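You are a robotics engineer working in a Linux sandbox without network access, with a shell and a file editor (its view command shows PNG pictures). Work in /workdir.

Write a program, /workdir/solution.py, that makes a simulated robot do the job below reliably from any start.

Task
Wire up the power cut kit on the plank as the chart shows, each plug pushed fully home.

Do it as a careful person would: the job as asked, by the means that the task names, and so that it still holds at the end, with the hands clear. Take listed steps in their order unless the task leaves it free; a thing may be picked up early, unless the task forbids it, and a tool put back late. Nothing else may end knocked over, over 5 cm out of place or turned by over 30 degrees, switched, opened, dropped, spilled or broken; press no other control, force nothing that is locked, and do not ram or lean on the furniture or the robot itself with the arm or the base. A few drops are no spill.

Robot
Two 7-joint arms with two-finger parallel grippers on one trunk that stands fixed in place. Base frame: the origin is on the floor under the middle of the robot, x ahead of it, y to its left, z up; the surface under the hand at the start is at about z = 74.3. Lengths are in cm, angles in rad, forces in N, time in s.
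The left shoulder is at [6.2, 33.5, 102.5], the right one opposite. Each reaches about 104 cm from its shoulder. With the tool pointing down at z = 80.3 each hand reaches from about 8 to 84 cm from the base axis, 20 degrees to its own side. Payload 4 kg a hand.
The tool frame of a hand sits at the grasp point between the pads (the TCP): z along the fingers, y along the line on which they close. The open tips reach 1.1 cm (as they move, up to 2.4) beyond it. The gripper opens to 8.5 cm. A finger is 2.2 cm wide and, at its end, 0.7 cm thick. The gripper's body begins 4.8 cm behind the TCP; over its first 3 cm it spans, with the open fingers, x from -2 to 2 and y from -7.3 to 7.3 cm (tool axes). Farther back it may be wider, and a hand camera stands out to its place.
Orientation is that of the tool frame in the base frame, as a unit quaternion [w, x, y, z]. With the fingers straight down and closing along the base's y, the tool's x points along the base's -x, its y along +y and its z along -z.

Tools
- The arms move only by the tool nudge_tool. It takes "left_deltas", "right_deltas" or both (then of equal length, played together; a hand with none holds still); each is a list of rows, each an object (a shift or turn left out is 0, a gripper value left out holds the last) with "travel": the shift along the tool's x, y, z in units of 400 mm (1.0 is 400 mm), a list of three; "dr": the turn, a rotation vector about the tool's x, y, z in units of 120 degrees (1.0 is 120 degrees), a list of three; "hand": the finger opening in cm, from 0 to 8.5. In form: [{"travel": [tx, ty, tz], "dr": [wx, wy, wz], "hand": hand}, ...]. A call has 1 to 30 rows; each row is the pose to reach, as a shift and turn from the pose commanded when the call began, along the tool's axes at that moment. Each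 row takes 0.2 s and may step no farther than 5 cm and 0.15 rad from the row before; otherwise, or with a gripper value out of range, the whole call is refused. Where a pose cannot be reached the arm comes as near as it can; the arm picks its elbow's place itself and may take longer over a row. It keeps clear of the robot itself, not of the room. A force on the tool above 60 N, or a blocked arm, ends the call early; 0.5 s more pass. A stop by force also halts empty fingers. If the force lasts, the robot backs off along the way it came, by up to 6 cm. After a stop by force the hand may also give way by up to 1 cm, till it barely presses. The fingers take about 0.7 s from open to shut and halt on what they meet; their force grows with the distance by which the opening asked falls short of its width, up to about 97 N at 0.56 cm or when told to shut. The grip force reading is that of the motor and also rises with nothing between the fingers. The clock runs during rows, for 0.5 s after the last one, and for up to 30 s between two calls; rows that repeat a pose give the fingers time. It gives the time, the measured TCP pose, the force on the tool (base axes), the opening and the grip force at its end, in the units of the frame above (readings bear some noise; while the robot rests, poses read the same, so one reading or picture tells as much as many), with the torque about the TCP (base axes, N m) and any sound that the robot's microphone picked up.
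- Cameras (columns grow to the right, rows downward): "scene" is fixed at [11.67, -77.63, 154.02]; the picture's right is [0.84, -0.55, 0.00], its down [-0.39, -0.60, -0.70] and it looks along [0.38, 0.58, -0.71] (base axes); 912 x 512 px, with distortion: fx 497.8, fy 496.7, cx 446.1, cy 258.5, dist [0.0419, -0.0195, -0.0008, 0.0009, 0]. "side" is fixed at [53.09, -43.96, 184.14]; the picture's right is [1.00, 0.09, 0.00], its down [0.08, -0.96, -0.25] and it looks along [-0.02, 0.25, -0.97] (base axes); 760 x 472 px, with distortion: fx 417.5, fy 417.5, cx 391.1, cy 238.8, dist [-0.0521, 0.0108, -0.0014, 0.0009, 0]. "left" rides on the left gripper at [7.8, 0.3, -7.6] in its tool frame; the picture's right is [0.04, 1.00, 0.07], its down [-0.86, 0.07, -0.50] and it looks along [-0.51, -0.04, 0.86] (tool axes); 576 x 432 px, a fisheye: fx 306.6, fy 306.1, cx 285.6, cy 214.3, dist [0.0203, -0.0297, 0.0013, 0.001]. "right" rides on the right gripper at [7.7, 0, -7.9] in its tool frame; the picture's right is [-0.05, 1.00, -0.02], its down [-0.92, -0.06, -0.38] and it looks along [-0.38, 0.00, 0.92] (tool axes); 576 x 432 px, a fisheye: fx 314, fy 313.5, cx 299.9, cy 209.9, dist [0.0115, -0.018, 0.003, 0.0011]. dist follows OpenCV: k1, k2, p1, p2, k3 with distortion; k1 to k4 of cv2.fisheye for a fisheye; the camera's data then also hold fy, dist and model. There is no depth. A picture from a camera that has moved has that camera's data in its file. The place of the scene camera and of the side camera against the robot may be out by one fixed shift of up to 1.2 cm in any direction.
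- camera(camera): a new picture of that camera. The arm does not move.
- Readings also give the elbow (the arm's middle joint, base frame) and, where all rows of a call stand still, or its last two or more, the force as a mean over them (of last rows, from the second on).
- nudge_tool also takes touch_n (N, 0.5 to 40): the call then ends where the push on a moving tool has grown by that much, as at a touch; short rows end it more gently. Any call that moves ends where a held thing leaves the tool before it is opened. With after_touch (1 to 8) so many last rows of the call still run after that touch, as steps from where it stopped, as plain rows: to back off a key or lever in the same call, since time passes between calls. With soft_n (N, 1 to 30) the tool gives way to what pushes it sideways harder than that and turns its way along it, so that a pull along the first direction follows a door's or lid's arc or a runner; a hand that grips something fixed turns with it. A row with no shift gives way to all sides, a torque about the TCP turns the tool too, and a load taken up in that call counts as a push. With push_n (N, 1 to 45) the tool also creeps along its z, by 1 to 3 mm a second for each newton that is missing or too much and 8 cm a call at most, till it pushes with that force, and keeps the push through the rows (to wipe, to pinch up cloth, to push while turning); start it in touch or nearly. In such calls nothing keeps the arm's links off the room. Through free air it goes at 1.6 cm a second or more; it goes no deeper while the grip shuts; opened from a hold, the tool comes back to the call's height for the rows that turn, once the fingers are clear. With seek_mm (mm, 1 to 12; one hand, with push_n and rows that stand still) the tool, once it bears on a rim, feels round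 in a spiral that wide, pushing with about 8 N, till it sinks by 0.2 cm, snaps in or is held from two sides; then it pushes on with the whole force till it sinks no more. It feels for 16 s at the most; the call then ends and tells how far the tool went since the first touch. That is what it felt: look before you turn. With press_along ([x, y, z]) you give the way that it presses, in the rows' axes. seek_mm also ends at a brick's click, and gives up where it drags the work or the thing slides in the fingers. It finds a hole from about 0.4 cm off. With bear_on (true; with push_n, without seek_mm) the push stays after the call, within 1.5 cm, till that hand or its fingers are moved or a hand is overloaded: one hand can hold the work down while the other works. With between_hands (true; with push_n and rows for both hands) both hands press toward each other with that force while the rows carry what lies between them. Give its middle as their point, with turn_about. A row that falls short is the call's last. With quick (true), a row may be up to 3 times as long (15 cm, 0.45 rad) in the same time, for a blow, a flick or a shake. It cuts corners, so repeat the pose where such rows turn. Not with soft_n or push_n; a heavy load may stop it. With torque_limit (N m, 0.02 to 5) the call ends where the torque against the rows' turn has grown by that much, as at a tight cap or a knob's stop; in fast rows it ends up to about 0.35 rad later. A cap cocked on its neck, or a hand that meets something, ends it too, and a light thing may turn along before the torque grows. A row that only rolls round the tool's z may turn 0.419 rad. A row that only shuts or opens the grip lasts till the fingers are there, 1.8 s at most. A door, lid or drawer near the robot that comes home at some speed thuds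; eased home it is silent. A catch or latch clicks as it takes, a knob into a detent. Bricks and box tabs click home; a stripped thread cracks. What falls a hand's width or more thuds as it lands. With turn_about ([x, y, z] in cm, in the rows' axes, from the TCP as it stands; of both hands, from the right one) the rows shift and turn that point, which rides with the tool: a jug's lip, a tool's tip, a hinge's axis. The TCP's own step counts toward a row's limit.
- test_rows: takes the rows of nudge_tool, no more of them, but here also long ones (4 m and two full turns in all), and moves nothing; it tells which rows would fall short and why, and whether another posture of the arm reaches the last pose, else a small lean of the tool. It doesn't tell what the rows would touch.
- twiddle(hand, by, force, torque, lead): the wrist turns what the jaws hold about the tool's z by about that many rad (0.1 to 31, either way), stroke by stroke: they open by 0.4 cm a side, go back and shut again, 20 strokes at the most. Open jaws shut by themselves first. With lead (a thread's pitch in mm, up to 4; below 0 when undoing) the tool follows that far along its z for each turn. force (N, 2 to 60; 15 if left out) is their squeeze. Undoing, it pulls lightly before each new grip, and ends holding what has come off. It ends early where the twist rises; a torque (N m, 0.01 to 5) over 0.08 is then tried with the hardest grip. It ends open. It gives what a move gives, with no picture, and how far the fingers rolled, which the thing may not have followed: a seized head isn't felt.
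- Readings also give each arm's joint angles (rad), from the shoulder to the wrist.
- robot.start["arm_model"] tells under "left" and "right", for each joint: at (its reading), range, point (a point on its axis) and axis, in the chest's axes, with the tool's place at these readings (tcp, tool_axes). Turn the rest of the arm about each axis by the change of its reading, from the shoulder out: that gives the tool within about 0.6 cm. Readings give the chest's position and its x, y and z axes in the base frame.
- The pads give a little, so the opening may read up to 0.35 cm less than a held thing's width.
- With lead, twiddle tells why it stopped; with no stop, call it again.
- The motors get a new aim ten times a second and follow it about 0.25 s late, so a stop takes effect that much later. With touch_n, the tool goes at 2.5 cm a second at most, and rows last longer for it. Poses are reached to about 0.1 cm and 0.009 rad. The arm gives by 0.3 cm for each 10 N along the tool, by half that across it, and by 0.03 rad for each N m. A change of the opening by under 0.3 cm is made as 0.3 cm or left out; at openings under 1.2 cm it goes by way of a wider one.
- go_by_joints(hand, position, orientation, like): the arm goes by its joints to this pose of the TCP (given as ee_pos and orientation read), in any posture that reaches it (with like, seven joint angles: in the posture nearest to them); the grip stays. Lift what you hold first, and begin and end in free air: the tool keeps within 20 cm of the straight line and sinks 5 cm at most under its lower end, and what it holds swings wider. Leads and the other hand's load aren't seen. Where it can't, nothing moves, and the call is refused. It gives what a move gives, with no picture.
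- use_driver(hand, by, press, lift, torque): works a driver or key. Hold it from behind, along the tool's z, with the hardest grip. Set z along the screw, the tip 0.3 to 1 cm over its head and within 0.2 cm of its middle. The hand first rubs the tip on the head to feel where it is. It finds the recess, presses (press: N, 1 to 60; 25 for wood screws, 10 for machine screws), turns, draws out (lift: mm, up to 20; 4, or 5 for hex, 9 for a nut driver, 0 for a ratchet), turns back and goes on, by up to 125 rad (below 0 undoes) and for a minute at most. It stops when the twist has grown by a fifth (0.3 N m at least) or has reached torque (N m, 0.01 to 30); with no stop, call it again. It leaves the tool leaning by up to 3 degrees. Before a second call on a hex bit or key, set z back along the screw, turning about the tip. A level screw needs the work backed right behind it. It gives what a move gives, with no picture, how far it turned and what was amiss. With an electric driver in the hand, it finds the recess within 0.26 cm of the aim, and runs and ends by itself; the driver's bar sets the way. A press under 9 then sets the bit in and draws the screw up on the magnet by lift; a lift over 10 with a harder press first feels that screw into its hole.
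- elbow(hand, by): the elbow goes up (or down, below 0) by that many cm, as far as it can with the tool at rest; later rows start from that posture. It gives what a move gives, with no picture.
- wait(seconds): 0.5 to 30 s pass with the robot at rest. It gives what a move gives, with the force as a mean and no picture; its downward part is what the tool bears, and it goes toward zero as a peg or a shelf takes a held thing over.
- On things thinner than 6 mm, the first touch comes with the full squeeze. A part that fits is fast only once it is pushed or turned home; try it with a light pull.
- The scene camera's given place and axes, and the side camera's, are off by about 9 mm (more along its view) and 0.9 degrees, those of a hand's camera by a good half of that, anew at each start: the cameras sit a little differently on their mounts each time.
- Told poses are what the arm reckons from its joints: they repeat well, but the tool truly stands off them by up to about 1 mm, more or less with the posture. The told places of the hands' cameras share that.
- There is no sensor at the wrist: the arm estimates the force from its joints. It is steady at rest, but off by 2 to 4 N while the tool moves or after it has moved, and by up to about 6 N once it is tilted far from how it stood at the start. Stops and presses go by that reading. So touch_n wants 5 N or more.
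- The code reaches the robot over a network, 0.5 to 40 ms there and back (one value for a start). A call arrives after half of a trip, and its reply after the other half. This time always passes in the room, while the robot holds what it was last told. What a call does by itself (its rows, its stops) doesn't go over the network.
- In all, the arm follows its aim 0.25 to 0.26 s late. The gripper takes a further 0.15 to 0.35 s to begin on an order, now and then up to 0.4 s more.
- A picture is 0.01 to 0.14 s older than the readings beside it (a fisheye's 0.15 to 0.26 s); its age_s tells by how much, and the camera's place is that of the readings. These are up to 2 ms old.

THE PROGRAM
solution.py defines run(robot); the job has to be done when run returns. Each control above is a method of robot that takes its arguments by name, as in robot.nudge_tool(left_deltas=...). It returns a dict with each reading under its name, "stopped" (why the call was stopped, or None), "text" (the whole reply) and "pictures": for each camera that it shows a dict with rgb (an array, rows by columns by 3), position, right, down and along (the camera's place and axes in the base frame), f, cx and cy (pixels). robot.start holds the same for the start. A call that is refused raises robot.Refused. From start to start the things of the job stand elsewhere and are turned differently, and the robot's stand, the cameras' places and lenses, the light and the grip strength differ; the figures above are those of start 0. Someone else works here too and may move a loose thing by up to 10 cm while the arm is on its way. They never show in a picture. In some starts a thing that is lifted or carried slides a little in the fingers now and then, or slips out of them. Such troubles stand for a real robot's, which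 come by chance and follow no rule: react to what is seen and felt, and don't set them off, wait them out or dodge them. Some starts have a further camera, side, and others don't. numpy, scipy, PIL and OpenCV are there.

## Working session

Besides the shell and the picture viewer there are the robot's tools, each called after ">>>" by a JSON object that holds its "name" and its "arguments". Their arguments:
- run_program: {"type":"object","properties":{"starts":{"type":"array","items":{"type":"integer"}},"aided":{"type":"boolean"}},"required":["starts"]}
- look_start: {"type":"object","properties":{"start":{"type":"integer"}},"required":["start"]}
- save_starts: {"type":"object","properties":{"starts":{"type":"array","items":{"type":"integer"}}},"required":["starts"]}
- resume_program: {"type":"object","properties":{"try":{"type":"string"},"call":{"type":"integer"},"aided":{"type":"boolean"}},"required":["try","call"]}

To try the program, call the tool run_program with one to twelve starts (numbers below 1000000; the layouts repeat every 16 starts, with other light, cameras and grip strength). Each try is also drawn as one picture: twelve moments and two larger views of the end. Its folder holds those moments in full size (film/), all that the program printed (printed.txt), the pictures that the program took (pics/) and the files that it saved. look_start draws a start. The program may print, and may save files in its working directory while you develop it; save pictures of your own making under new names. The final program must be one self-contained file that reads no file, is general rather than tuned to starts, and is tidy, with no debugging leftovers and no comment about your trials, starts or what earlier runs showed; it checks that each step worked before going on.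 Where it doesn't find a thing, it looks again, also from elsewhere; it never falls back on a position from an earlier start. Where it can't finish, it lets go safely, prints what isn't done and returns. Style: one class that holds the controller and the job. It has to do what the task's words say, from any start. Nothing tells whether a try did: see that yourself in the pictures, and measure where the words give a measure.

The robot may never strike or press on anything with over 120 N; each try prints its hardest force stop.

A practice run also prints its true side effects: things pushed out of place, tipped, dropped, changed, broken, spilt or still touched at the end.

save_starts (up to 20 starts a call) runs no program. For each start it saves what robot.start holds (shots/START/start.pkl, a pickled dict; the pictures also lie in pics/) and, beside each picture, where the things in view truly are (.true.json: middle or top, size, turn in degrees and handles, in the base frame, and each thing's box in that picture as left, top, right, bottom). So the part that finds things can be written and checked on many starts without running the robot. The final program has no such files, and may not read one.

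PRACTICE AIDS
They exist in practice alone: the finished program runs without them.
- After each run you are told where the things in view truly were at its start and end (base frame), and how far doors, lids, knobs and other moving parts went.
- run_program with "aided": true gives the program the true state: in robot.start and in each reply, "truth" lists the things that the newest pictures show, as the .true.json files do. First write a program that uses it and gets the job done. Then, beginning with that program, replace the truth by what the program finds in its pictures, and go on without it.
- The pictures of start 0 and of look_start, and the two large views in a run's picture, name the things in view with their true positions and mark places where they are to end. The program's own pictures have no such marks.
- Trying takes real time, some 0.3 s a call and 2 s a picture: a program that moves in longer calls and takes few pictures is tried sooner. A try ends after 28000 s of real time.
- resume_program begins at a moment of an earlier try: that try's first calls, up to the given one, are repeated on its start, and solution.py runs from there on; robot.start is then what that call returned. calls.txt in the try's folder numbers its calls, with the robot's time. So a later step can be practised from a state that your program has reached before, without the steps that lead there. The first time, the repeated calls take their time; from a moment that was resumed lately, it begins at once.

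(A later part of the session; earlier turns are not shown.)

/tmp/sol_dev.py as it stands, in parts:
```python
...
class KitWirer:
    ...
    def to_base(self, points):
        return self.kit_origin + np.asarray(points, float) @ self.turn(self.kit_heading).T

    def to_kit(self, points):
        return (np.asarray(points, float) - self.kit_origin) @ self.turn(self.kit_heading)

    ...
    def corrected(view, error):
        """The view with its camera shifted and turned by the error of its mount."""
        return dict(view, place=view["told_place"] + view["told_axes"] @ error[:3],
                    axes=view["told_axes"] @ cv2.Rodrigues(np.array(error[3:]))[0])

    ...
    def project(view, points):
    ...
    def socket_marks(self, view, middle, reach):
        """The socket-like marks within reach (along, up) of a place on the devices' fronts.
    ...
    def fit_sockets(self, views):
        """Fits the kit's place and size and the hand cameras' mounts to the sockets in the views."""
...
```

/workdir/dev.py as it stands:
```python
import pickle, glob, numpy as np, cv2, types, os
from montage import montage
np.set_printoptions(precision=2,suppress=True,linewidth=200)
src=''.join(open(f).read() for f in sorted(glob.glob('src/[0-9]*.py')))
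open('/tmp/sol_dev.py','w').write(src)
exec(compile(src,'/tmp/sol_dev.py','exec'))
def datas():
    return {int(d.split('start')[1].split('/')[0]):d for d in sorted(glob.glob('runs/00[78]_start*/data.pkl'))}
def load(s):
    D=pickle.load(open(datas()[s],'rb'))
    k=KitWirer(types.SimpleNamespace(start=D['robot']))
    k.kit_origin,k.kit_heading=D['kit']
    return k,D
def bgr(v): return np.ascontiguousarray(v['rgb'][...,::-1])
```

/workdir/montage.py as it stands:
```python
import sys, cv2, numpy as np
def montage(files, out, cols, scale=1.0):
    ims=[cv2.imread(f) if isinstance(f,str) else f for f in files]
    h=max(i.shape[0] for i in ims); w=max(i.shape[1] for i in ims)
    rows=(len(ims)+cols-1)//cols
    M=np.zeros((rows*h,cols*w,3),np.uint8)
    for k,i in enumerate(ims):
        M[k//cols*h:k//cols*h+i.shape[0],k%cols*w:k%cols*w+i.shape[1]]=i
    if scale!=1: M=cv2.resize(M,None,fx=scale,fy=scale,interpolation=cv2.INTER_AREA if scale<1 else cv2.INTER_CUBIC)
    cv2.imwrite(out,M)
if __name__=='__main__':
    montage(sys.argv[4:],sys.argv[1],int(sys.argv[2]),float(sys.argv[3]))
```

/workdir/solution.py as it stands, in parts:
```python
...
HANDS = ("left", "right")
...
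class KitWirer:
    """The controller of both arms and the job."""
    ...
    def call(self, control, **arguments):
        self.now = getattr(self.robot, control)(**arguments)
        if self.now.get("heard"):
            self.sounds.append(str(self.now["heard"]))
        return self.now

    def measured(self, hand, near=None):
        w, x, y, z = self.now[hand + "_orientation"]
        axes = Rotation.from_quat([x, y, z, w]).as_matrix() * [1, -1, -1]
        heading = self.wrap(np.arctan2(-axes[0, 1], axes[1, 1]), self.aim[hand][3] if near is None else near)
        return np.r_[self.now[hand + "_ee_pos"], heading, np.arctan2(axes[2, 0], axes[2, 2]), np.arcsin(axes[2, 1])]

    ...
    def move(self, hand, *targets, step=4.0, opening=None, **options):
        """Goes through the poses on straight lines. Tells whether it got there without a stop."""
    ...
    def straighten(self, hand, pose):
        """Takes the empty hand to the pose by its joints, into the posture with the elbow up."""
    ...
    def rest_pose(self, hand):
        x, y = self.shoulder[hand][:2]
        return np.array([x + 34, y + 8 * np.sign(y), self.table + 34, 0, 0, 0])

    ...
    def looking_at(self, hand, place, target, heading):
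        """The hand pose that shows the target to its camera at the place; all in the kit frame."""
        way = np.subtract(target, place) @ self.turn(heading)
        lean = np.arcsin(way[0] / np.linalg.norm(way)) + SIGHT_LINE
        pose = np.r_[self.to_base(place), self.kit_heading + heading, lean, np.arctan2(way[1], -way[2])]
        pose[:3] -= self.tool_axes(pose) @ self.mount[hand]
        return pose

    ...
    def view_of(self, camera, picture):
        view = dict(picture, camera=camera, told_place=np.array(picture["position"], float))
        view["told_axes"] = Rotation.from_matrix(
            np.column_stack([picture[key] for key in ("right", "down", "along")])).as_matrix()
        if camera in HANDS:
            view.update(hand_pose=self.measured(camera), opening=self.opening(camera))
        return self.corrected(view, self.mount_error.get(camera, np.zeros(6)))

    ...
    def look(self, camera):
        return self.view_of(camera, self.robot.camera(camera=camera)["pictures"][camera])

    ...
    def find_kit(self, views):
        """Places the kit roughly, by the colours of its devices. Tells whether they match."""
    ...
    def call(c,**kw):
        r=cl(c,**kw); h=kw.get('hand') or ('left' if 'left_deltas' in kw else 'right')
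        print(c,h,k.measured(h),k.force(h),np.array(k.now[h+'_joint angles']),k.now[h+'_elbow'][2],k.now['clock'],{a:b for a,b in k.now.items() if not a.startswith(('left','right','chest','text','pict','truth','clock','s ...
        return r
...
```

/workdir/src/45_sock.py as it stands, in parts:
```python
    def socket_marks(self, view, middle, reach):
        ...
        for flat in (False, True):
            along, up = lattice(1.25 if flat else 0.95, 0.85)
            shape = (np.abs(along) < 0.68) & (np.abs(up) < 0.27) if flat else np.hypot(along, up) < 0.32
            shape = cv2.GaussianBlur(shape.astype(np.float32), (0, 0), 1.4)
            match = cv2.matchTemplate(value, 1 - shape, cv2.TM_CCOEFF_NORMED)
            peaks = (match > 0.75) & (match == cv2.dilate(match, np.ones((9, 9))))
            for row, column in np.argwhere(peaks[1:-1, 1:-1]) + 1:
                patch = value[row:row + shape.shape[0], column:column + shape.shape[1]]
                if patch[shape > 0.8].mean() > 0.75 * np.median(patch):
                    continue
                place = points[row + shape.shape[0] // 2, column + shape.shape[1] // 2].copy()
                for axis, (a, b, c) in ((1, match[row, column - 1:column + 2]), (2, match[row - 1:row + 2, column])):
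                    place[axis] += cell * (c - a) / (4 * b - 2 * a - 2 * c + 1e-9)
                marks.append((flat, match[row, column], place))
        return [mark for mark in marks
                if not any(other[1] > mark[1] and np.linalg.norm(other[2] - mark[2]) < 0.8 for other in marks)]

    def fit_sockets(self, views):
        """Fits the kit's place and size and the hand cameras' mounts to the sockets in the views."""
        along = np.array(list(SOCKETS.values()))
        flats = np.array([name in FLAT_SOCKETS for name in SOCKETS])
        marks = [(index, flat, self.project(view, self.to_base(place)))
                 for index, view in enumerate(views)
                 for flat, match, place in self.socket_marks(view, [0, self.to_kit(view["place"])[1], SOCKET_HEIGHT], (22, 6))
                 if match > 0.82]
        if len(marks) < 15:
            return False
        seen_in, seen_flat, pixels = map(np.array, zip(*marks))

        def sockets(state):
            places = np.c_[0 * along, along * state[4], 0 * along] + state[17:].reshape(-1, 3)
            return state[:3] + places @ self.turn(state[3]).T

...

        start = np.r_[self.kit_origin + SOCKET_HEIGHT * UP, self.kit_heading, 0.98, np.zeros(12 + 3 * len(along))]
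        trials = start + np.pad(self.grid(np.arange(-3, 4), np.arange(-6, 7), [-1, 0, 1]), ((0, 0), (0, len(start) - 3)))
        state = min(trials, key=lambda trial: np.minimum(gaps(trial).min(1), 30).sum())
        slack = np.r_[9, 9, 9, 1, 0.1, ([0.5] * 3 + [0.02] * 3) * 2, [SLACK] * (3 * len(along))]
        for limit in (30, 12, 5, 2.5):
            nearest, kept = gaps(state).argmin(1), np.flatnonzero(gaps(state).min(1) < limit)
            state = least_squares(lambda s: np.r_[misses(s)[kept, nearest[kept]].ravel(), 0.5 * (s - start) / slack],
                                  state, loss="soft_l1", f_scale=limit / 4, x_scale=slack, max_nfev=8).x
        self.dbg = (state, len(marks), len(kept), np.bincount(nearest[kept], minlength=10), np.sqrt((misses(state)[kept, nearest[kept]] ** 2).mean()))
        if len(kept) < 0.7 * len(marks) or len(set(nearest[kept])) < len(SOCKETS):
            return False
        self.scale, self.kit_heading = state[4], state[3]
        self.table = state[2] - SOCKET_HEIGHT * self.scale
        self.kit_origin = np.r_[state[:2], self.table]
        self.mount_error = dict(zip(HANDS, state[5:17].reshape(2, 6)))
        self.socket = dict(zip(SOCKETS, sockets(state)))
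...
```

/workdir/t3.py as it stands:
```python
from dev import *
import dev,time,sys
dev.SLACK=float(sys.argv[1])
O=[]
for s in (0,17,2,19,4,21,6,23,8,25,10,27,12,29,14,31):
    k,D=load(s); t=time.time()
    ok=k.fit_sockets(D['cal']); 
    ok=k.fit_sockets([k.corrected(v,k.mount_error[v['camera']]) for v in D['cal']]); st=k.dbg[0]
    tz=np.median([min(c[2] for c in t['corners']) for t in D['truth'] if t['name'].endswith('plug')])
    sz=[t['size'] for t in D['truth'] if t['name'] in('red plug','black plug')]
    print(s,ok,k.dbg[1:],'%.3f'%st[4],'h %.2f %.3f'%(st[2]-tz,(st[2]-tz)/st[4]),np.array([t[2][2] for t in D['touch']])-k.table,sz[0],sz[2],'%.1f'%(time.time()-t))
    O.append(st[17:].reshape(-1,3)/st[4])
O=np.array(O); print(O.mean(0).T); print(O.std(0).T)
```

```bash
cd /workdir && python -c "
from dev import *
k,D=load(0)
for t in D['truth'][:7]: print(t)
"; sed -i "s/min(c\[2\] for c in t\['corners'\])/t['centre'][2]-min(t['size'])\/2/" t3.py; python t3.py 0.3
```

```text
{'name': 'red lead', 'centre': [59.0, 4.6, 74.6], 'corners': [[60.2, -6.2, 74.9], [62.1, 12.5, 74.5], [58.4, 12.8, 74.5], [57.5, -4.5, 74.9]], 'top_z': 74.9}
{'name': 'red plug', 'centre': [58.2, -6.4, 74.9], 'size': [1.2, 1.2, 4.5], 'yaw': -161.0, 'tilt': 90, 'foot_top_z': [74.3, 75.5]}
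{'name': 'red plug', 'centre': [60.3, -8.2, 74.9], 'size': [1.2, 1.2, 4.5], 'yaw': -178.0, 'tilt': 90, 'foot_top_z': [74.3, 75.5]}
{'name': 'black lead', 'centre': [53.1, 20.3, 74.6], 'corners': [[57.7, 23.2, 74.5], [53.7, 26.8, 74.5], [44.7, 13.8, 74.8], [55.1, 14.2, 74.8]], 'top_z': 74.8}
{'name': 'black plug', 'centre': [43.0, 12.8, 74.8], 'size': [1.7, 1.0, 4.4], 'yaw': 119.0, 'tilt': 90, 'foot_top_z': [74.3, 75.3]}
{'name': 'black plug', 'centre': [54.5, 12.3, 74.8], 'size': [1.7, 1.0, 4.4], 'yaw': 163.0, 'tilt': 90, 'foot_top_z': [74.3, 75.3]}
{'name': 'yellow lead', 'centre': [43.9, -7.4, 74.6], 'corners': [[46.4, 1.7, 74.8], [46.4, 1.7, 74.8], [40.3, -11.8, 74.7], [43.8, -14.0, 74.8]], 'top_z': 74.9}
0 False (127, 46, array([3, 4, 5, 5, 6, 6, 5, 6, 4, 2]), np.float64(0.5894125410721455)) 0.994 h 4.69 4.716 [2.68 2.67 2.87 2.62] [1.2, 1.2, 4.5] [1.7, 1.0, 4.4] 2.6
17 False (110, 52, array([4, 6, 5, 6, 7, 7, 6, 6, 3, 2]), np.float64(0.6378429891771216)) 0.998 h 5.14 5.155 [1.42 1.4  1.46 1.47] [1.2, 1.2, 4.5] [1.7, 1.0, 4.4] 2.2
2 False (155, 46, array([4, 4, 4, 7, 7, 6, 5, 4, 3, 2]), np.float64(0.8730219079917884)) 0.997 h 4.96 4.977 [1.65 1.62 1.61 1.58] [1.2, 1.2, 4.5] [1.7, 1.0, 4.4] 2.2
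19 False (114, 46, array([3, 5, 6, 5, 7, 7, 5, 3, 3, 2]), np.float64(0.6146702403089768)) 0.989 h 4.79 4.845 [3.11 3.14 3.17 3.31] [1.2, 1.2, 4.4] [1.6, 1.0, 4.3] 2.4
4 False (135, 50, array([2, 4, 6, 7, 7, 7, 7, 2, 5, 3]), np.float64(0.548651934036784)) 0.993 h 4.60 4.630 [1.67 1.66 1.79 1.79] [1.2, 1.2, 4.5] [1.7, 1.0, 4.4] 2.7
21 False (138, 53, array([2, 4, 6, 6, 7, 6, 6, 8, 5, 3]), np.float64(0.45717090972176183)) 0.989 h 4.61 4.658 [2.6  2.62 2.59 2.57] [1.2, 1.2, 4.4] [1.6, 1.0, 4.3] 2.5
6 False (107, 44, array([3, 5, 6, 5, 7, 5, 5, 3, 3, 2]), np.float64(0.6718916676961533)) 0.995 h 4.71 4.732 [3.2  3.25 3.08 3.06] [1.2, 1.2, 4.5] [1.7, 1.0, 4.5] 2.4
23 False (114, 44, array([3, 4, 4, 5, 7, 7, 4, 5, 3, 2]), np.float64(0.5753418009992421)) 0.994 h 4.90 4.929 [3.28 3.3  3.29 3.28] [1.2, 1.2, 4.3] [1.6, 1.0, 4.3] 2.5
8 False (115, 45, array([3, 5, 6, 5, 6, 5, 5, 4, 4, 2]), np.float64(0.5484496324127599)) 0.991 h 4.80 4.840 [3.04 3.04 3.11 3.14] [1.2, 1.2, 4.3] [1.6, 0.9, 4.2] 2.4
25 False (140, 48, array([4, 6, 5, 5, 6, 7, 6, 3, 4, 2]), np.float64(0.8457857779084448)) 0.993 h 4.43 4.461 [1.69 1.77 1.79 1.77] [1.2, 1.2, 4.3] [1.6, 0.9, 4.2] 2.3
10 False (133, 46, array([4, 5, 6, 5, 7, 6, 5, 2, 4, 2]), np.float64(0.20474025690361092)) 0.987 h 4.74 4.804 [2.57 2.59 2.62 2.61] [1.1, 1.1, 4.2] [1.6, 0.9, 4.2] 2.1
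27 False (112, 36, array([3, 5, 4, 4, 5, 4, 3, 3, 3, 2]), np.float64(0.5872250023146363)) 0.990 h 4.54 4.582 [3.28 3.28 3.26 3.23] [1.2, 1.2, 4.3] [1.6, 1.0, 4.3] 2.5
12 False (128, 53, array([4, 6, 6, 5, 7, 7, 6, 6, 4, 2]), np.float64(0.495202199344568)) 0.993 h 4.76 4.792 [2.38 2.39 2.4  2.38] [1.2, 1.2, 4.3] [1.6, 0.9, 4.2] 2.1
29 False (104, 31, array([3, 1, 5, 5, 4, 4, 4, 3, 1, 1]), np.float64(0.5812062395562868)) 0.988 h 5.21 5.272 [2.99 2.98 2.95 2.96] [1.2, 1.2, 4.3] [1.6, 0.9, 4.2] 2.2
14 False (134, 43, array([3, 5, 5, 5, 6, 5, 5, 5, 2, 2]), np.float64(0.4415316413792871)) 0.997 h 4.93 4.945 [3.09 3.08 3.09 3.08] [1.2, 1.2, 4.5] [1.7, 1.0, 4.5] 2.0
31 False (154, 59, array([4, 6, 7, 8, 8, 8, 7, 5, 4, 2]), np.float64(0.43992147958278355)) 0.995 h 4.62 4.648 [2.06 2.06 2.03 2.03] [1.2, 1.2, 4.5] [1.7, 1.0, 4.4] 2.6
[[-0.06 -0.03  0.01  0.02  0.03  0.04  0.09 -0.22 -0.06  0.01]
 [ 0.26  0.14 -0.2  -0.16 -0.11 -0.07 -0.04  0.01 -0.05  0.55]
 [ 0.09 -0.02  0.03  0.02  0.01 -0.   -0.02  0.01  0.01 -0.05]]
[[0.17 0.13 0.08 0.06 0.04 0.05 0.13 0.51 0.1  0.09]
 [0.12 0.08 0.2  0.11 0.04 0.1  0.18 0.64 0.12 0.14]
 [0.4  0.26 0.1  0.07 0.04 0.05 0.08 0.16 0.11 0.11]]
```

```bash
cd /workdir && cat > t4.py <<'E'
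from dev import *
import sys
k,D=load(int(sys.argv[1])); ims=[]
for v in D['cal']:
    im=bgr(v)
    for f,m,p in k.socket_marks(v,[0,k.to_kit(v['place'])[1],4.75],(22,6)):
        if m<.82: continue
        q=k.project(v,k.to_base(p)).astype(int)
        cv2.circle(im,tuple(q),9,(0,255,255) if f else (255,255,0),1); cv2.putText(im,'%d'%(m*100),tuple(q+[8,8]),0,.45,(255,255,255))
    ims.append(im)
montage(ims,'v/a.png',4,0.8)
E
python t4.py 29
```

```text
(no output)
```

View /workdir/v/a.png

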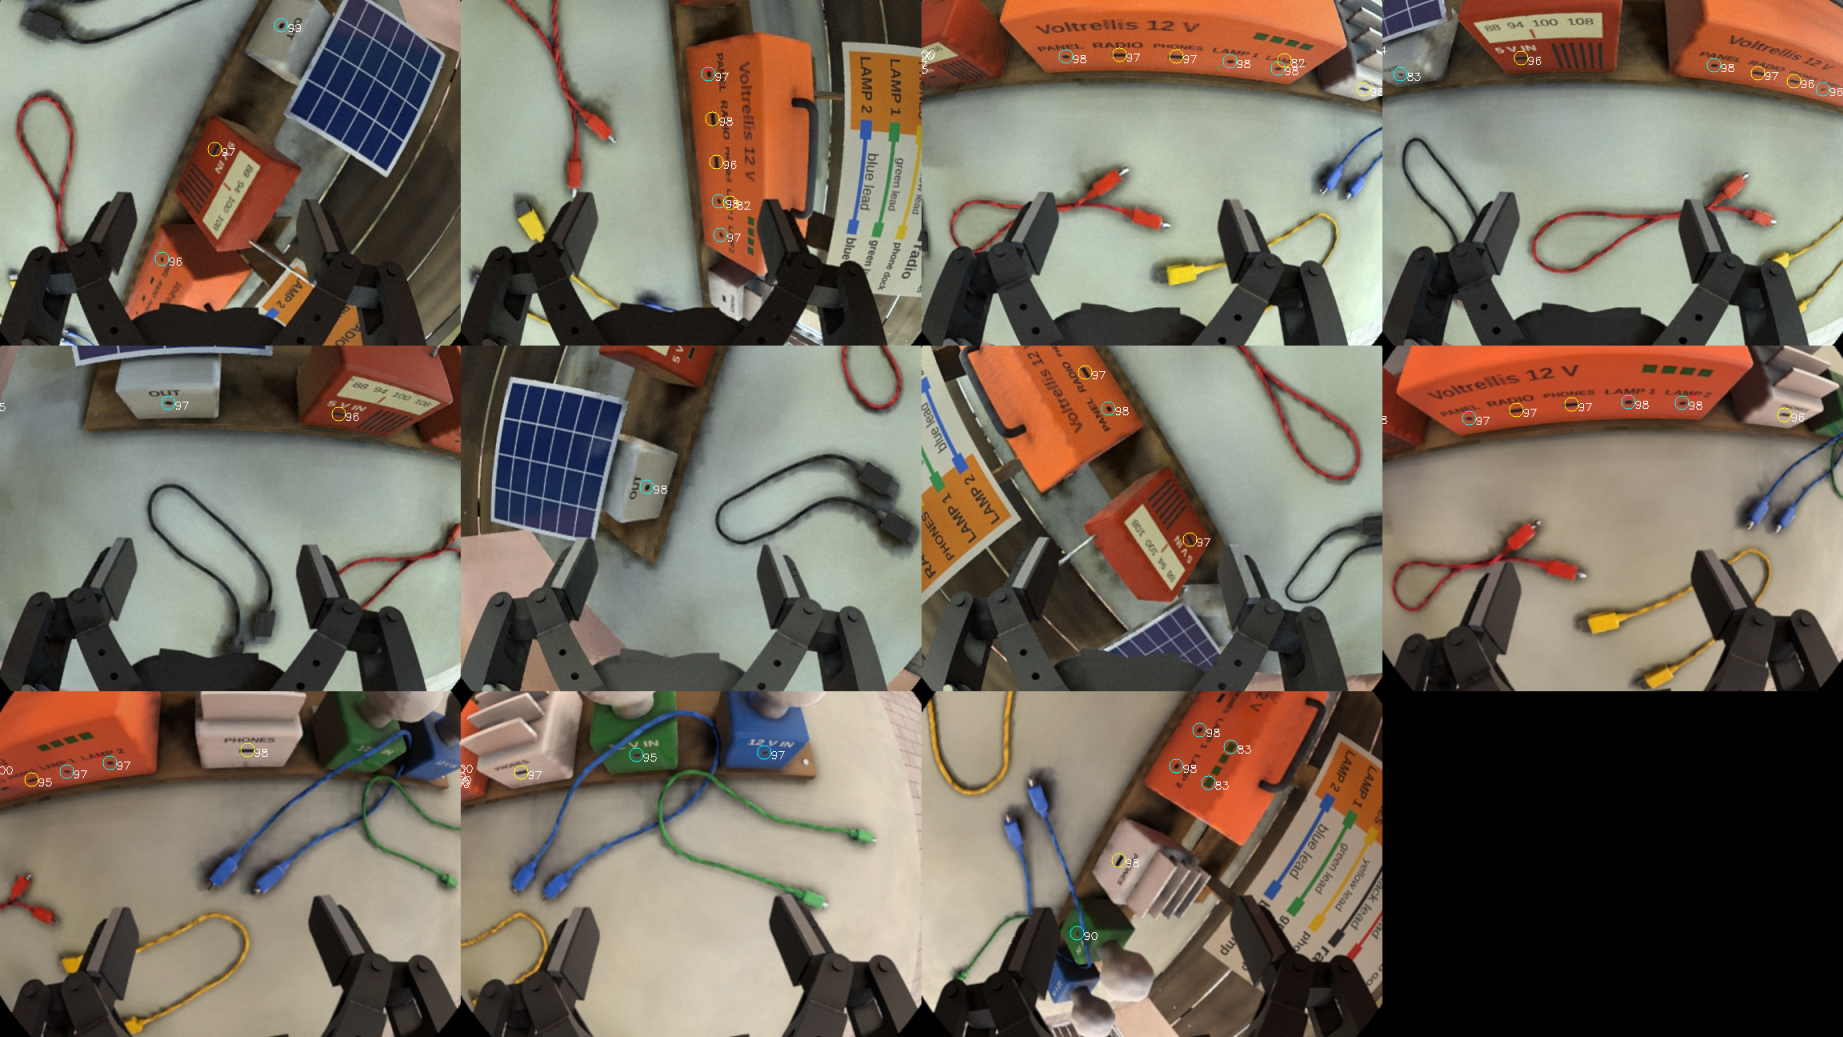

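```bash
cd /workdir && python - <<'E'
s=open('src/45_sock.py').read()
s=s.replace("if patch[shape > 0.8].mean() > 0.75 * np.median(patch):","if patch[shape > 0.8].mean() > 0.8 * np.median(patch) - 5:").replace("match > 0.82","match > 0.88").replace("max_nfev=8","max_nfev=15")
open('src/45_sock.py','w').write(s)
E
python t3.py 0.3; python t3.py 0.03
```

```text
0 True (49, 47, array([3, 4, 5, 5, 6, 6, 6, 6, 4, 2]), np.float64(0.5852840557466759)) 0.994 h 4.71 4.738 [2.69 2.68 2.88 2.63] [1.2, 1.2, 4.5] [1.7, 1.0, 4.4] 2.4
17 True (52, 50, array([4, 5, 5, 6, 7, 7, 5, 6, 3, 2]), np.float64(0.6374640775487304)) 0.998 h 5.13 5.144 [2.23 2.21 2.27 2.28] [1.2, 1.2, 4.5] [1.7, 1.0, 4.4] 2.2
2 True (51, 49, array([3, 6, 6, 7, 7, 6, 5, 4, 3, 2]), np.float64(0.9232886942807128)) 1.001 h 5.11 5.109 [2.29 2.26 2.25 2.22] [1.2, 1.2, 4.5] [1.7, 1.0, 4.4] 2.2
19 True (49, 49, array([3, 5, 6, 5, 7, 7, 5, 5, 3, 3]), np.float64(0.5933720101743513)) 0.993 h 4.76 4.799 [2.56 2.59 2.62 2.76] [1.2, 1.2, 4.4] [1.6, 1.0, 4.3] 2.0
4 True (53, 53, array([2, 4, 6, 6, 7, 7, 7, 6, 5, 3]), np.float64(0.6001800879143748)) 0.995 h 4.66 4.685 [2.63 2.62 2.75 2.75] [1.2, 1.2, 4.5] [1.7, 1.0, 4.4] 2.2
21 True (52, 52, array([2, 4, 5, 6, 7, 6, 6, 8, 5, 3]), np.float64(0.44100135951127595)) 0.994 h 4.55 4.582 [2.87 2.89 2.86 2.84] [1.2, 1.2, 4.4] [1.6, 1.0, 4.3] 1.9
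6 True (46, 45, array([3, 5, 6, 5, 7, 5, 5, 4, 3, 2]), np.float64(0.6504670990941713)) 0.993 h 4.66 4.697 [2.75 2.8  2.63 2.61] [1.2, 1.2, 4.5] [1.7, 1.0, 4.5] 2.3
23 True (50, 47, array([4, 4, 5, 5, 7, 7, 5, 5, 3, 2]), np.float64(0.708391603986894)) 0.994 h 4.95 4.978 [2.35 2.37 2.36 2.35] [1.2, 1.2, 4.3] [1.6, 1.0, 4.3] 2.6
8 True (47, 47, array([3, 5, 6, 5, 6, 6, 5, 5, 4, 2]), np.float64(0.5894467963233326)) 0.991 h 4.79 4.830 [2.46 2.46 2.53 2.56] [1.2, 1.2, 4.3] [1.6, 0.9, 4.2] 2.0
25 True (49, 46, array([3, 5, 5, 5, 6, 7, 5, 4, 4, 2]), np.float64(0.8014378570673136)) 0.993 h 4.45 4.483 [2.83 2.91 2.93 2.91] [1.2, 1.2, 4.3] [1.6, 0.9, 4.2] 2.2
10 True (49, 49, array([4, 5, 6, 5, 7, 6, 5, 4, 4, 3]), np.float64(0.2145542445446086)) 0.991 h 4.73 4.772 [2.6  2.62 2.65 2.64] [1.1, 1.1, 4.2] [1.6, 0.9, 4.2] 1.8
27 True (42, 41, array([4, 5, 5, 4, 5, 5, 3, 5, 3, 2]), np.float64(0.6872742427167209)) 0.990 h 4.58 4.626 [2.8  2.8  2.78 2.75] [1.2, 1.2, 4.3] [1.6, 1.0, 4.3] 2.0
12 True (53, 52, array([4, 5, 6, 6, 7, 7, 6, 5, 4, 2]), np.float64(0.40284142863510947)) 0.993 h 4.78 4.812 [2.62 2.63 2.64 2.62] [1.2, 1.2, 4.3] [1.6, 0.9, 4.2] 2.0
29 True (42, 41, array([2, 4, 6, 5, 5, 6, 5, 5, 2, 1]), np.float64(0.7665250314431834)) 0.991 h 4.95 4.993 [2.45 2.44 2.41 2.42] [1.2, 1.2, 4.3] [1.6, 0.9, 4.2] 2.1
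14 True (46, 45, array([3, 5, 6, 5, 6, 5, 5, 6, 2, 2]), np.float64(0.42314547636456734)) 0.997 h 4.80 4.815 [2.62 2.61 2.62 2.61] [1.2, 1.2, 4.5] [1.7, 1.0, 4.5] 2.2
31 True (55, 55, array([3, 5, 7, 7, 7, 8, 7, 5, 4, 2]), np.float64(0.4235323044858179)) 0.995 h 4.59 4.618 [2.79 2.79 2.76 2.76] [1.2, 1.2, 4.5] [1.7, 1.0, 4.4] 2.1
[[-0.03 -0.04  0.01  0.02  0.03  0.04  0.04  0.03 -0.06 -0.03]
 [ 0.25  0.15 -0.21 -0.16 -0.1  -0.06 -0.03 -0.23 -0.    0.61]
 [ 0.02  0.01  0.04  0.02  0.02 -0.   -0.01 -0.01 -0.   -0.07]]
[[0.05 0.05 0.06 0.04 0.03 0.04 0.07 0.04 0.06 0.06]
 [0.09 0.03 0.19 0.1  0.03 0.1  0.19 0.04 0.06 0.09]
 [0.08 0.08 0.08 0.05 0.03 0.05 0.1  0.05 0.1  0.1 ]]
0 True (49, 46, array([3, 4, 5, 5, 6, 6, 6, 5, 4, 2]), np.float64(0.7453769858335386)) 0.998 h 4.58 4.593 [2.84 2.83 3.03 2.78] [1.2, 1.2, 4.5] [1.7, 1.0, 4.4] 2.3
17 True (52, 50, array([4, 5, 5, 6, 7, 7, 5, 6, 3, 2]), np.float64(0.6942489871955216)) 1.002 h 5.14 5.126 [2.24 2.22 2.28 2.29] [1.2, 1.2, 4.5] [1.7, 1.0, 4.4] 2.8
2 True (51, 46, array([3, 5, 6, 7, 7, 6, 4, 4, 3, 1]), np.float64(1.3047948775813656)) 1.002 h 4.88 4.871 [2.53 2.5  2.49 2.46] [1.2, 1.2, 4.5] [1.7, 1.0, 4.4] 2.6
19 True (49, 48, array([3, 4, 6, 5, 7, 7, 5, 5, 3, 3]), np.float64(0.6379095625657566)) 0.994 h 4.68 4.703 [2.66 2.69 2.72 2.86] [1.2, 1.2, 4.4] [1.6, 1.0, 4.3] 2.3
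4 True (53, 53, array([2, 4, 6, 6, 7, 7, 7, 6, 5, 3]), np.float64(0.6536937296430712)) 0.998 h 4.66 4.670 [2.65 2.64 2.77 2.77] [1.2, 1.2, 4.5] [1.7, 1.0, 4.4] 2.4
21 True (53, 53, array([2, 4, 6, 6, 7, 6, 6, 8, 5, 3]), np.float64(0.5060157691503497)) 0.995 h 4.58 4.606 [2.84 2.86 2.83 2.81] [1.2, 1.2, 4.4] [1.6, 1.0, 4.3] 2.1
6 True (46, 44, array([3, 4, 6, 5, 7, 5, 5, 4, 3, 2]), np.float64(0.6557443707589763)) 0.996 h 4.64 4.663 [2.79 2.84 2.67 2.65] [1.2, 1.2, 4.5] [1.7, 1.0, 4.5] 2.3
23 True (51, 46, array([4, 4, 5, 5, 6, 7, 5, 5, 3, 2]), np.float64(0.7853798701134218)) 0.993 h 4.95 4.988 [2.34 2.36 2.35 2.34] [1.2, 1.2, 4.3] [1.6, 1.0, 4.3] 2.4
8 True (47, 47, array([3, 5, 6, 5, 6, 6, 5, 5, 4, 2]), np.float64(0.6117189200945907)) 0.994 h 4.79 4.817 [2.47 2.47 2.54 2.57] [1.2, 1.2, 4.3] [1.6, 0.9, 4.2] 2.2
25 True (49, 43, array([3, 5, 5, 5, 5, 6, 4, 4, 4, 2]), np.float64(0.7565694017307292)) 0.996 h 4.50 4.516 [2.8  2.88 2.9  2.88] [1.2, 1.2, 4.3] [1.6, 0.9, 4.2] 2.8
10 True (49, 49, array([4, 5, 6, 5, 7, 6, 5, 4, 4, 3]), np.float64(0.28014530583260383)) 0.994 h 4.75 4.774 [2.6  2.62 2.65 2.64] [1.1, 1.1, 4.2] [1.6, 0.9, 4.2] 2.3
27 True (42, 41, array([4, 5, 5, 4, 5, 5, 4, 4, 3, 2]), np.float64(0.7484703374249008)) 0.993 h 4.55 4.582 [2.85 2.85 2.83 2.8 ] [1.2, 1.2, 4.3] [1.6, 1.0, 4.3] 2.3
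12 True (52, 51, array([4, 5, 6, 5, 7, 7, 6, 5, 4, 2]), np.float64(0.5265282260804685)) 0.995 h 4.80 4.822 [2.61 2.62 2.63 2.61] [1.2, 1.2, 4.3] [1.6, 0.9, 4.2] 2.3
29 False (42, 39, array([3, 4, 5, 4, 5, 6, 5, 5, 2, 0]), np.float64(0.8470038624917144)) 0.998 h 4.96 4.972 [2.99 2.98 2.95 2.96] [1.2, 1.2, 4.3] [1.6, 0.9, 4.2] 2.1
14 True (46, 44, array([3, 5, 6, 5, 6, 5, 4, 6, 2, 2]), np.float64(0.4056357834043719)) 1.002 h 4.81 4.805 [2.63 2.62 2.63 2.62] [1.2, 1.2, 4.5] [1.7, 1.0, 4.5] 2.6
31 True (55, 55, array([3, 5, 7, 7, 7, 8, 7, 5, 4, 2]), np.float64(0.49116992726861025)) 1.000 h 4.61 4.610 [2.8  2.8  2.77 2.77] [1.2, 1.2, 4.5] [1.7, 1.0, 4.4] 2.6
[[-0.01 -0.02  0.01  0.01  0.01  0.02  0.01  0.01 -0.04 -0.01]
 [ 0.1   0.07 -0.19 -0.12 -0.06 -0.01  0.04 -0.12  0.08  0.59]
 [ 0.01 -0.02  0.01  0.01  0.01  0.    0.    0.01 -0.01 -0.03]]
[[0.02 0.02 0.03 0.02 0.01 0.01 0.02 0.01 0.03 0.01]
 [0.11 0.06 0.2  0.11 0.03 0.06 0.14 0.06 0.08 0.25]
 [0.01 0.01 0.02 0.02 0.01 0.01 0.02 0.01 0.01 0.02]]
```

```bash
cd /workdir && python - <<'E'
from dev import *
for s in (0,17,2,19,4,21,6,23,8,25,10,27,12,29,14,31):
    k,D=load(s); print(s,[v['age_s'] for v in D['cal']])
print({a:b for a,b in D['cal'][0].items() if a!='rgb'})
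E
head -20 runs/008_start10/calls.txt | cut -c1-150
```

```text
0 [0.195, 0.19, 0.186, 0.18, 0.174, 0.176, 0.251, 0.258, 0.242, 0.231, 0.235, 0.233]
17 [0.176, 0.168, 0.184, 0.163, 0.176, 0.178, 0.215, 0.221, 0.197, 0.196, 0.212, 0.197]
2 [0.194, 0.224, 0.216, 0.206, 0.199, 0.213, 0.219, 0.175, 0.185, 0.196, 0.187, 0.196]
19 [0.2, 0.19, 0.203, 0.187, 0.191, 0.205, 0.217, 0.199, 0.196, 0.211, 0.182, 0.19]
4 [0.189, 0.167, 0.177, 0.179, 0.167, 0.19, 0.164, 0.187, 0.176, 0.175, 0.188, 0.188, 0.186]
21 [0.2, 0.212, 0.227, 0.211, 0.214, 0.195, 0.201, 0.201, 0.212, 0.203, 0.192, 0.211]
6 [0.182, 0.2, 0.183, 0.176, 0.189, 0.171, 0.204, 0.193, 0.187, 0.178, 0.201, 0.182]
23 [0.242, 0.238, 0.248, 0.244, 0.241, 0.237, 0.256, 0.252, 0.256, 0.235, 0.238, 0.235]
8 [0.171, 0.191, 0.178, 0.187, 0.185, 0.175, 0.226, 0.217, 0.202, 0.2, 0.223, 0.215]
25 [0.18, 0.175, 0.183, 0.175, 0.171, 0.182, 0.164, 0.209, 0.205, 0.22, 0.202, 0.189]
10 [0.188, 0.175, 0.177, 0.182, 0.202, 0.2, 0.251, 0.237, 0.237, 0.254, 0.233, 0.255]
27 [0.207, 0.187, 0.196, 0.188, 0.208, 0.205, 0.212, 0.196, 0.196, 0.227, 0.207]
12 [0.211, 0.209, 0.226, 0.232, 0.221, 0.237, 0.218, 0.249, 0.24, 0.225, 0.227, 0.219]
29 [0.252, 0.234, 0.228, 0.251, 0.221, 0.225, 0.241, 0.178, 0.197, 0.19, 0.189]
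14 [0.204, 0.212, 0.216, 0.195, 0.207, 0.22, 0.222, 0.204, 0.218, 0.222, 0.214, 0.198]
31 [0.157, 0.162, 0.18, 0.158, 0.162, 0.175, 0.156, 0.22, 0.218, 0.238, 0.226, 0.224, 0.238]
{'position': array([54.62, 40.34, 96.28]), 'right': array([0.77, 0.39, 0.5 ]), 'down': array([ 0.2 , -0.9 ,  0.39]), 'along': array([ 0.6 , -0.2 , -0.77]), 'f': 295.2, 'cx': 270.7, 'cy': 229.0, 'fy': 294.7, 'dist': array([ 0.04, -0.02, -0.  ,  0.  ]), 'model': 'fisheye', 'age_s': 0.157, 'camera': 'left', 'told_place': array([54.62, 40.34, 96.28]), 'told_axes': array([[ 0.77,  0.2 ,  0.6 ],
       [ 0.39, -0.9 , -0.2 ],
       [ 0.5 ,  0.39, -0.77]]), 'hand_pose': array([62.12, 34.11, 89.96,  2.05, -0.11, -0.59]), 'opening': 8.53, 'place': array([54.62, 40.34, 96.28]), 'axes': array([[ 0.77,  0.2 ,  0.6 ],
       [ 0.39, -0.9 , -0.2 ],
       [ 0.5 ,  0.39, -0.77]])}
1 9.8 s go_by_joints
2 16.9 s go_by_joints
3 20.8 s nudge_tool
4 20.8 s camera
5 25.6 s nudge_tool
6 25.6 s camera
7 28.0 s nudge_tool
8 28.1 s camera
9 29.8 s nudge_tool
10 29.8 s camera
11 32.9 s nudge_tool
12 33.7 s elbow
13 33.7 s camera
14 37.4 s nudge_tool
15 38.2 s elbow
16 38.2 s camera
17 42.9 s nudge_tool
18 44.3 s elbow
19 44.3 s camera
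20 46.4 s nudge_tool
```

```bash
cd /workdir && cat > t5.py <<'E'
from dev import *
import dev
dev.SLACK=.3
for s in (0,17,2,19,4,21,6,23,8,25,10,27,12,29,14,31):
    k,D=load(s); k.fit_sockets(D['cal']); V=[k.corrected(v,k.mount_error[v['camera']]) for v in D['cal']]
    S=np.array(list(k.socket.values())); obs=[]
    for i,v in enumerate(V):
        for j,p in enumerate(S):
            m=[m for m in k.socket_marks(v,k.to_kit(p),(.8,.8)) if m[1]>.92]
            if m: obs.append((i,j,k.project(v,k.to_base(m[0][2]))))
    def res(x,lens):
        r=[]
        for i,j,px in obs:
            v=V[i]; h=v['camera']=='right'; e=x[30+10*h:40+10*h]; v=k.corrected(v,e[:6])
            if lens: v.update(f=v['f']*(1+e[6]),fy=v['fy']*(1+e[6]),cx=v['cx']+e[7],cy=v['cy']+e[8],dist=v['dist']+[e[9],0,0,0])
            r.append(k.project(v,x[3*j:3*j+3])-px)
        return np.r_[np.ravel(r),(x[:30]-S.ravel())*.3,x[30:]/np.array(([.5]*3+[.02]*3+[.02,5,5,.02])*2)*.2]
    x0=np.r_[S.ravel(),k.mount_error['left'],0,0,0,0,k.mount_error['right'],0,0,0,0]
    a=least_squares(res,x0,args=(0,),x_scale='jac'); b=least_squares(res,x0,args=(1,),x_scale='jac'); n=2*len(obs)
    I=np.array([o[0] for o in obs]); R=a.fun[:n].reshape(-1,2)
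    print(s,'%.2f %.2f'%(a.fun[:n].std(),b.fun[:n].std()),b.x[36:40]*[100,1,1,100],b.x[46:50]*[100,1,1,100],np.array([np.linalg.norm(R[I==i].mean(0)) for i in set(I)]))
E
python t5.py
```

```text
0 0.78 0.72 [-2.3   9.03 -0.35  1.46] [-4.87 -6.68 -0.7   2.23] [0.17 0.56 0.45 0.09 0.19 0.64 0.94 1.23 1.04 2.32 2.32 0.57]
17 0.68 0.62 [-3.76  6.11 -2.44  1.93] [ -1.37 -15.86  -1.68   1.01] [0.31 0.35 0.59 1.35 0.92 0.65 1.73 1.19 0.51 0.35 0.49 0.51]
2 0.96 0.86 [-3.89  0.58  4.88  3.24] [ 1.76 -7.35 -6.69 -3.03] [1.48 1.8  1.28 1.29 2.25 0.41 0.71 0.65 1.11 1.05 0.49 0.59]
19 0.53 0.48 [-2.79 -1.01 -1.98  2.35] [-4.35 11.72 -1.02  2.21] [1.02 0.53 0.6  0.38 1.37 0.73 0.4  0.9  0.68 0.11 0.13 0.54]
4 0.59 0.50 [ 8.17  0.47  1.19 -3.68] [ 5.17  1.9   1.03 -2.84] [0.78 1.11 0.39 0.52 0.4  0.3  0.84 0.79 1.1  0.32 0.83 0.37 0.75]
21 0.43 0.41 [ 1.53 -6.77 -1.2  -1.01] [-0.46 -0.3   4.74  0.67] [0.19 0.04 0.3  0.37 0.19 0.48 0.64 0.7  1.11 0.41 0.3  0.11]
6 0.65 0.55 [-3.65 -8.99  8.78  3.41] [-0.25  0.26  0.6  -0.44] [0.85 0.49 0.64 1.35 0.82 1.45 0.06 0.35 0.46 0.61 0.34 0.46]
23 1.21 1.01 [-0.26 25.97  8.61 -0.03] [ 5.36 -3.8  10.19 -1.06] [1.95 1.19 1.89 0.87 1.48 1.01 0.57 0.07 0.6  0.52 0.51 0.27]
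8 0.53 0.48 [ 1.66  5.9  -5.72 -2.46] [-1.78 -1.52  2.81  1.44] [0.44 1.07 0.32 0.73 0.92 0.6  0.45 0.73 0.66 0.24 0.37 0.83]
25 0.90 0.77 [ 6.93  7.5  -4.55 -4.73] [-4.9   0.93 -3.94  1.21] [0.83 0.66 0.51 0.42 0.75 1.64 1.11 2.01 1.62 0.5  1.04 0.6 ]
10 0.21 0.19 [ 0.86 -0.87 -0.07 -0.38] [ 0.92  2.89  1.11 -0.4 ] [0.1  0.2  0.13 0.41 0.32 0.02 0.34 0.26 0.23 0.23 0.33 0.3 ]
27 0.70 0.69 [ 2.91  2.79 -1.47 -1.81] [ 0.73  1.04  2.13 -0.42] [0.49 0.5  0.48 0.35 0.34 0.78 1.24 1.93 0.34 0.69 0.15]
12 0.46 0.42 [ 0.39 -5.84 -3.3  -0.45] [-0.41 -3.86 -3.12 -0.72] [0.7  0.49 0.29 0.46 0.44 0.55 0.12 0.43 0.9  0.62 0.24 0.17]
29 0.81 0.74 [ 3.1   5.83 -3.06 -1.  ] [-2.32  1.81  7.05  2.13] [1.08 0.85 0.55 0.32 0.87 1.75 0.77 1.05 1.71 0.35 0.23]
14 0.49 0.48 [-0.73  0.39 -0.96 -0.16] [-1.91  2.41 -3.25  1.33] [0.17 0.45 0.38 0.75 0.13 0.19 0.18 0.52 1.83 0.47 0.15 0.41]
31 0.41 0.33 [-0.39 -3.02  0.89  0.06] [ -1.27 -13.01   1.37   1.29] [0.46 0.37 0.27 0.35 0.98 0.72 0.48 0.71 0.52 0.4  0.13 0.37 0.79]
```

```bash
cd /workdir && cp src/collect.py src/collect1.py && cat > src/collect.py <<'E'

import pickle, time
SLACK=.3
np.set_printoptions(precision=2,suppress=True,linewidth=200)
def run(robot):
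    k=KitWirer(robot)
    k.find_kit([k.view_of(c,p) for c,p in robot.start['pictures'].items()])
    for h in HANDS: k.straighten(h,k.rest_pose(h))
    p=k.looking_at('left',(-12,4,22),(-2,4,4),0)
    def m():
        v=k.look('left'); ms=[m[2] for m in k.socket_marks(v,[0,0,4.75],(13,6)) if m[1]>.93]
        return len(ms),np.mean(ms,0)[1:]
    for d in ([0,15,0,0,0,0],[0,-15,0,0,0,0],[-10,0,0,0,0,0],[0,0,10,0,0,0],[0,0,0,1,0,0],[0,0,0,-1,0,0],[0,0,0,0,-.4,0],[0,15,0,0,0,0]):
        k.move('left',p+d); k.move('left',p); a=m(); e=k.measured('left')-p; k.call('wait',seconds=1); print(d,a,m(),e*10,(k.measured('left')-p)*10)
E
cat src/[0-9]*.py src/collect.py > solution.py
```

```text
(no output)
```

>>> {"name": "run_program", "arguments": {"starts": [23], "aided": true}}

```text
start 23: the program ran to its end; ended at 56 s after 42 calls; force stops 0; side effects: none; picture: runs/009_start23/film.png
truly, at the start (base frame, cm): red lead middle [58.0, 41.7, 75.2]; red plug middle [53.4, 36.9, 75.6], turned 173.0 degrees; red plug middle [56.3, 27.5, 75.6], turned -153.0 degrees; black lead middle [35.5, 41.7, 75.0]; black plug middle [40.1, 31.9, 75.4], turned -122.0 degrees; black plug middle [44.8, 37.9, 75.4], turned -138.0 degrees; yellow lead middle [46.1, 4.5, 75.4]; yellow plug middle [41.0, 13.0, 75.4], turned 22.0 degrees; yellow plug middle [45.4, 14.8, 75.4], turned 12.0 degrees; green lead middle [54.4, -17.3, 75.2]; green plug middle [49.0, -29.1, 75.6], turned 139.0 degrees; green plug middle [55.6, -26.0, 75.6], turned 130.0 degrees; blue lead middle [50.7, 4.3, 75.2]; blue plug middle [49.3, 17.5, 75.6], turned 5.0 degrees; blue plug middle [54.1, 16.5, 75.6], turned -11.0 degrees
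truly, at the end (base frame, cm): red lead middle [58.0, 41.7, 75.2]; red plug middle [53.4, 36.9, 75.6], turned 173.0 degrees; red plug middle [56.3, 27.5, 75.6], turned -153.0 degrees; black lead middle [35.5, 41.7, 75.0]; black plug middle [40.1, 31.9, 75.4], turned -122.0 degrees; black plug middle [44.8, 37.9, 75.4], turned -138.0 degrees; yellow lead middle [46.1, 4.5, 75.4]; yellow plug middle [41.0, 13.0, 75.4], turned 22.0 degrees; yellow plug middle [45.4, 14.8, 75.4], turned 12.0 degrees; green lead middle [54.4, -17.3, 75.2]; green plug middle [49.0, -29.1, 75.6], turned 139.0 degrees; green plug middle [55.6, -26.0, 75.6], turned 130.0 degrees; blue lead middle [50.7, 4.3, 75.2]; blue plug middle [49.3, 17.5, 75.6], turned 5.0 degrees; blue plug middle [54.1, 16.5, 75.6], turned -11.0 degrees; wiring chart middle [94.5, 10.1, 94.3], turned -76.0 degrees
[0, 15, 0, 0, 0, 0] (5, array([1.47, 5.35])) (5, array([1.63, 5.22])) [ 0.12 -0.79  0.35  0.02 -0.   -0.  ] [ 0.22 -0.29  0.55  0.02 -0.   -0.  ]
[0, -15, 0, 0, 0, 0] (5, array([1.55, 5.23])) (5, array([1.63, 5.21])) [ 0.32 -0.09  0.15  0.02 -0.   -0.  ] [ 0.22 -0.39  0.15  0.02 -0.   -0.  ]
[-10, 0, 0, 0, 0, 0] (5, array([1.54, 5.29])) (5, array([1.62, 5.24])) [ 0.62  0.01 -0.55  0.03 -0.02  0.02] [ 0.32 -0.39 -0.35  0.02 -0.02 -0.  ]
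[0, 0, 10, 0, 0, 0] (5, array([1.64, 5.22])) (5, array([1.61, 5.25])) [ 0.12  0.31 -0.05  0.02 -0.   -0.  ] [ 0.12  0.11 -0.05  0.02 -0.   -0.  ]
[0, 0, 0, 1, 0, 0] (5, array([1.56, 5.17])) (5, array([1.62, 5.21])) [ 0.22 -0.79 -0.25  0.04  0.02 -0.01] [ 0.22 -0.49 -0.45  0.04  0.02 -0.01]
[0, 0, 0, -1, 0, 0] (5, array([2.01, 5.41])) (5, array([1.61, 5.23])) [ 0.32  0.01  0.65 -0.03 -0.   -0.03] [ 0.32 -0.09  0.15 -0.02 -0.    0.01]
[0, 0, 0, 0, -0.4, 0] (5, array([1.51, 5.69])) (5, array([1.65, 5.25])) [ 0.02  0.11 -0.45  0.02 -0.   -0.  ] [-0.18 -0.19  0.05  0.01 -0.   -0.02]
[0, 15, 0, 0, 0, 0] (5, array([1.72, 5.43])) (5, array([1.63, 5.24])) [ 0.42  1.21  0.65  0.01  0.02 -0.02] [ 0.42  1.31  0.45  0.02 -0.   -0.  ]
```

```bash
cd /workdir && python - <<'E'
from dev import *
import dev
dev.SLACK=.1
ims=[]
for s in (0,17,2,19,4,21,6,23,8,25,10,27,12,29,14,31):
    k,D=load(s)
    for t,vs in D['close']:
        if not vs: ims.append(np.zeros((110,110,3),np.uint8)); continue
        v=vs[0]; c=k.project(v,t['centre'])
        ims.append(cv2.getRectSubPix(bgr(v),(110,110),tuple(c)))
ims=[ims[s*10+i] for i in range(10) for s in range(16)]
montage(ims,'v/a.png',16,1.1)
E
```

```text
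(no output)
```

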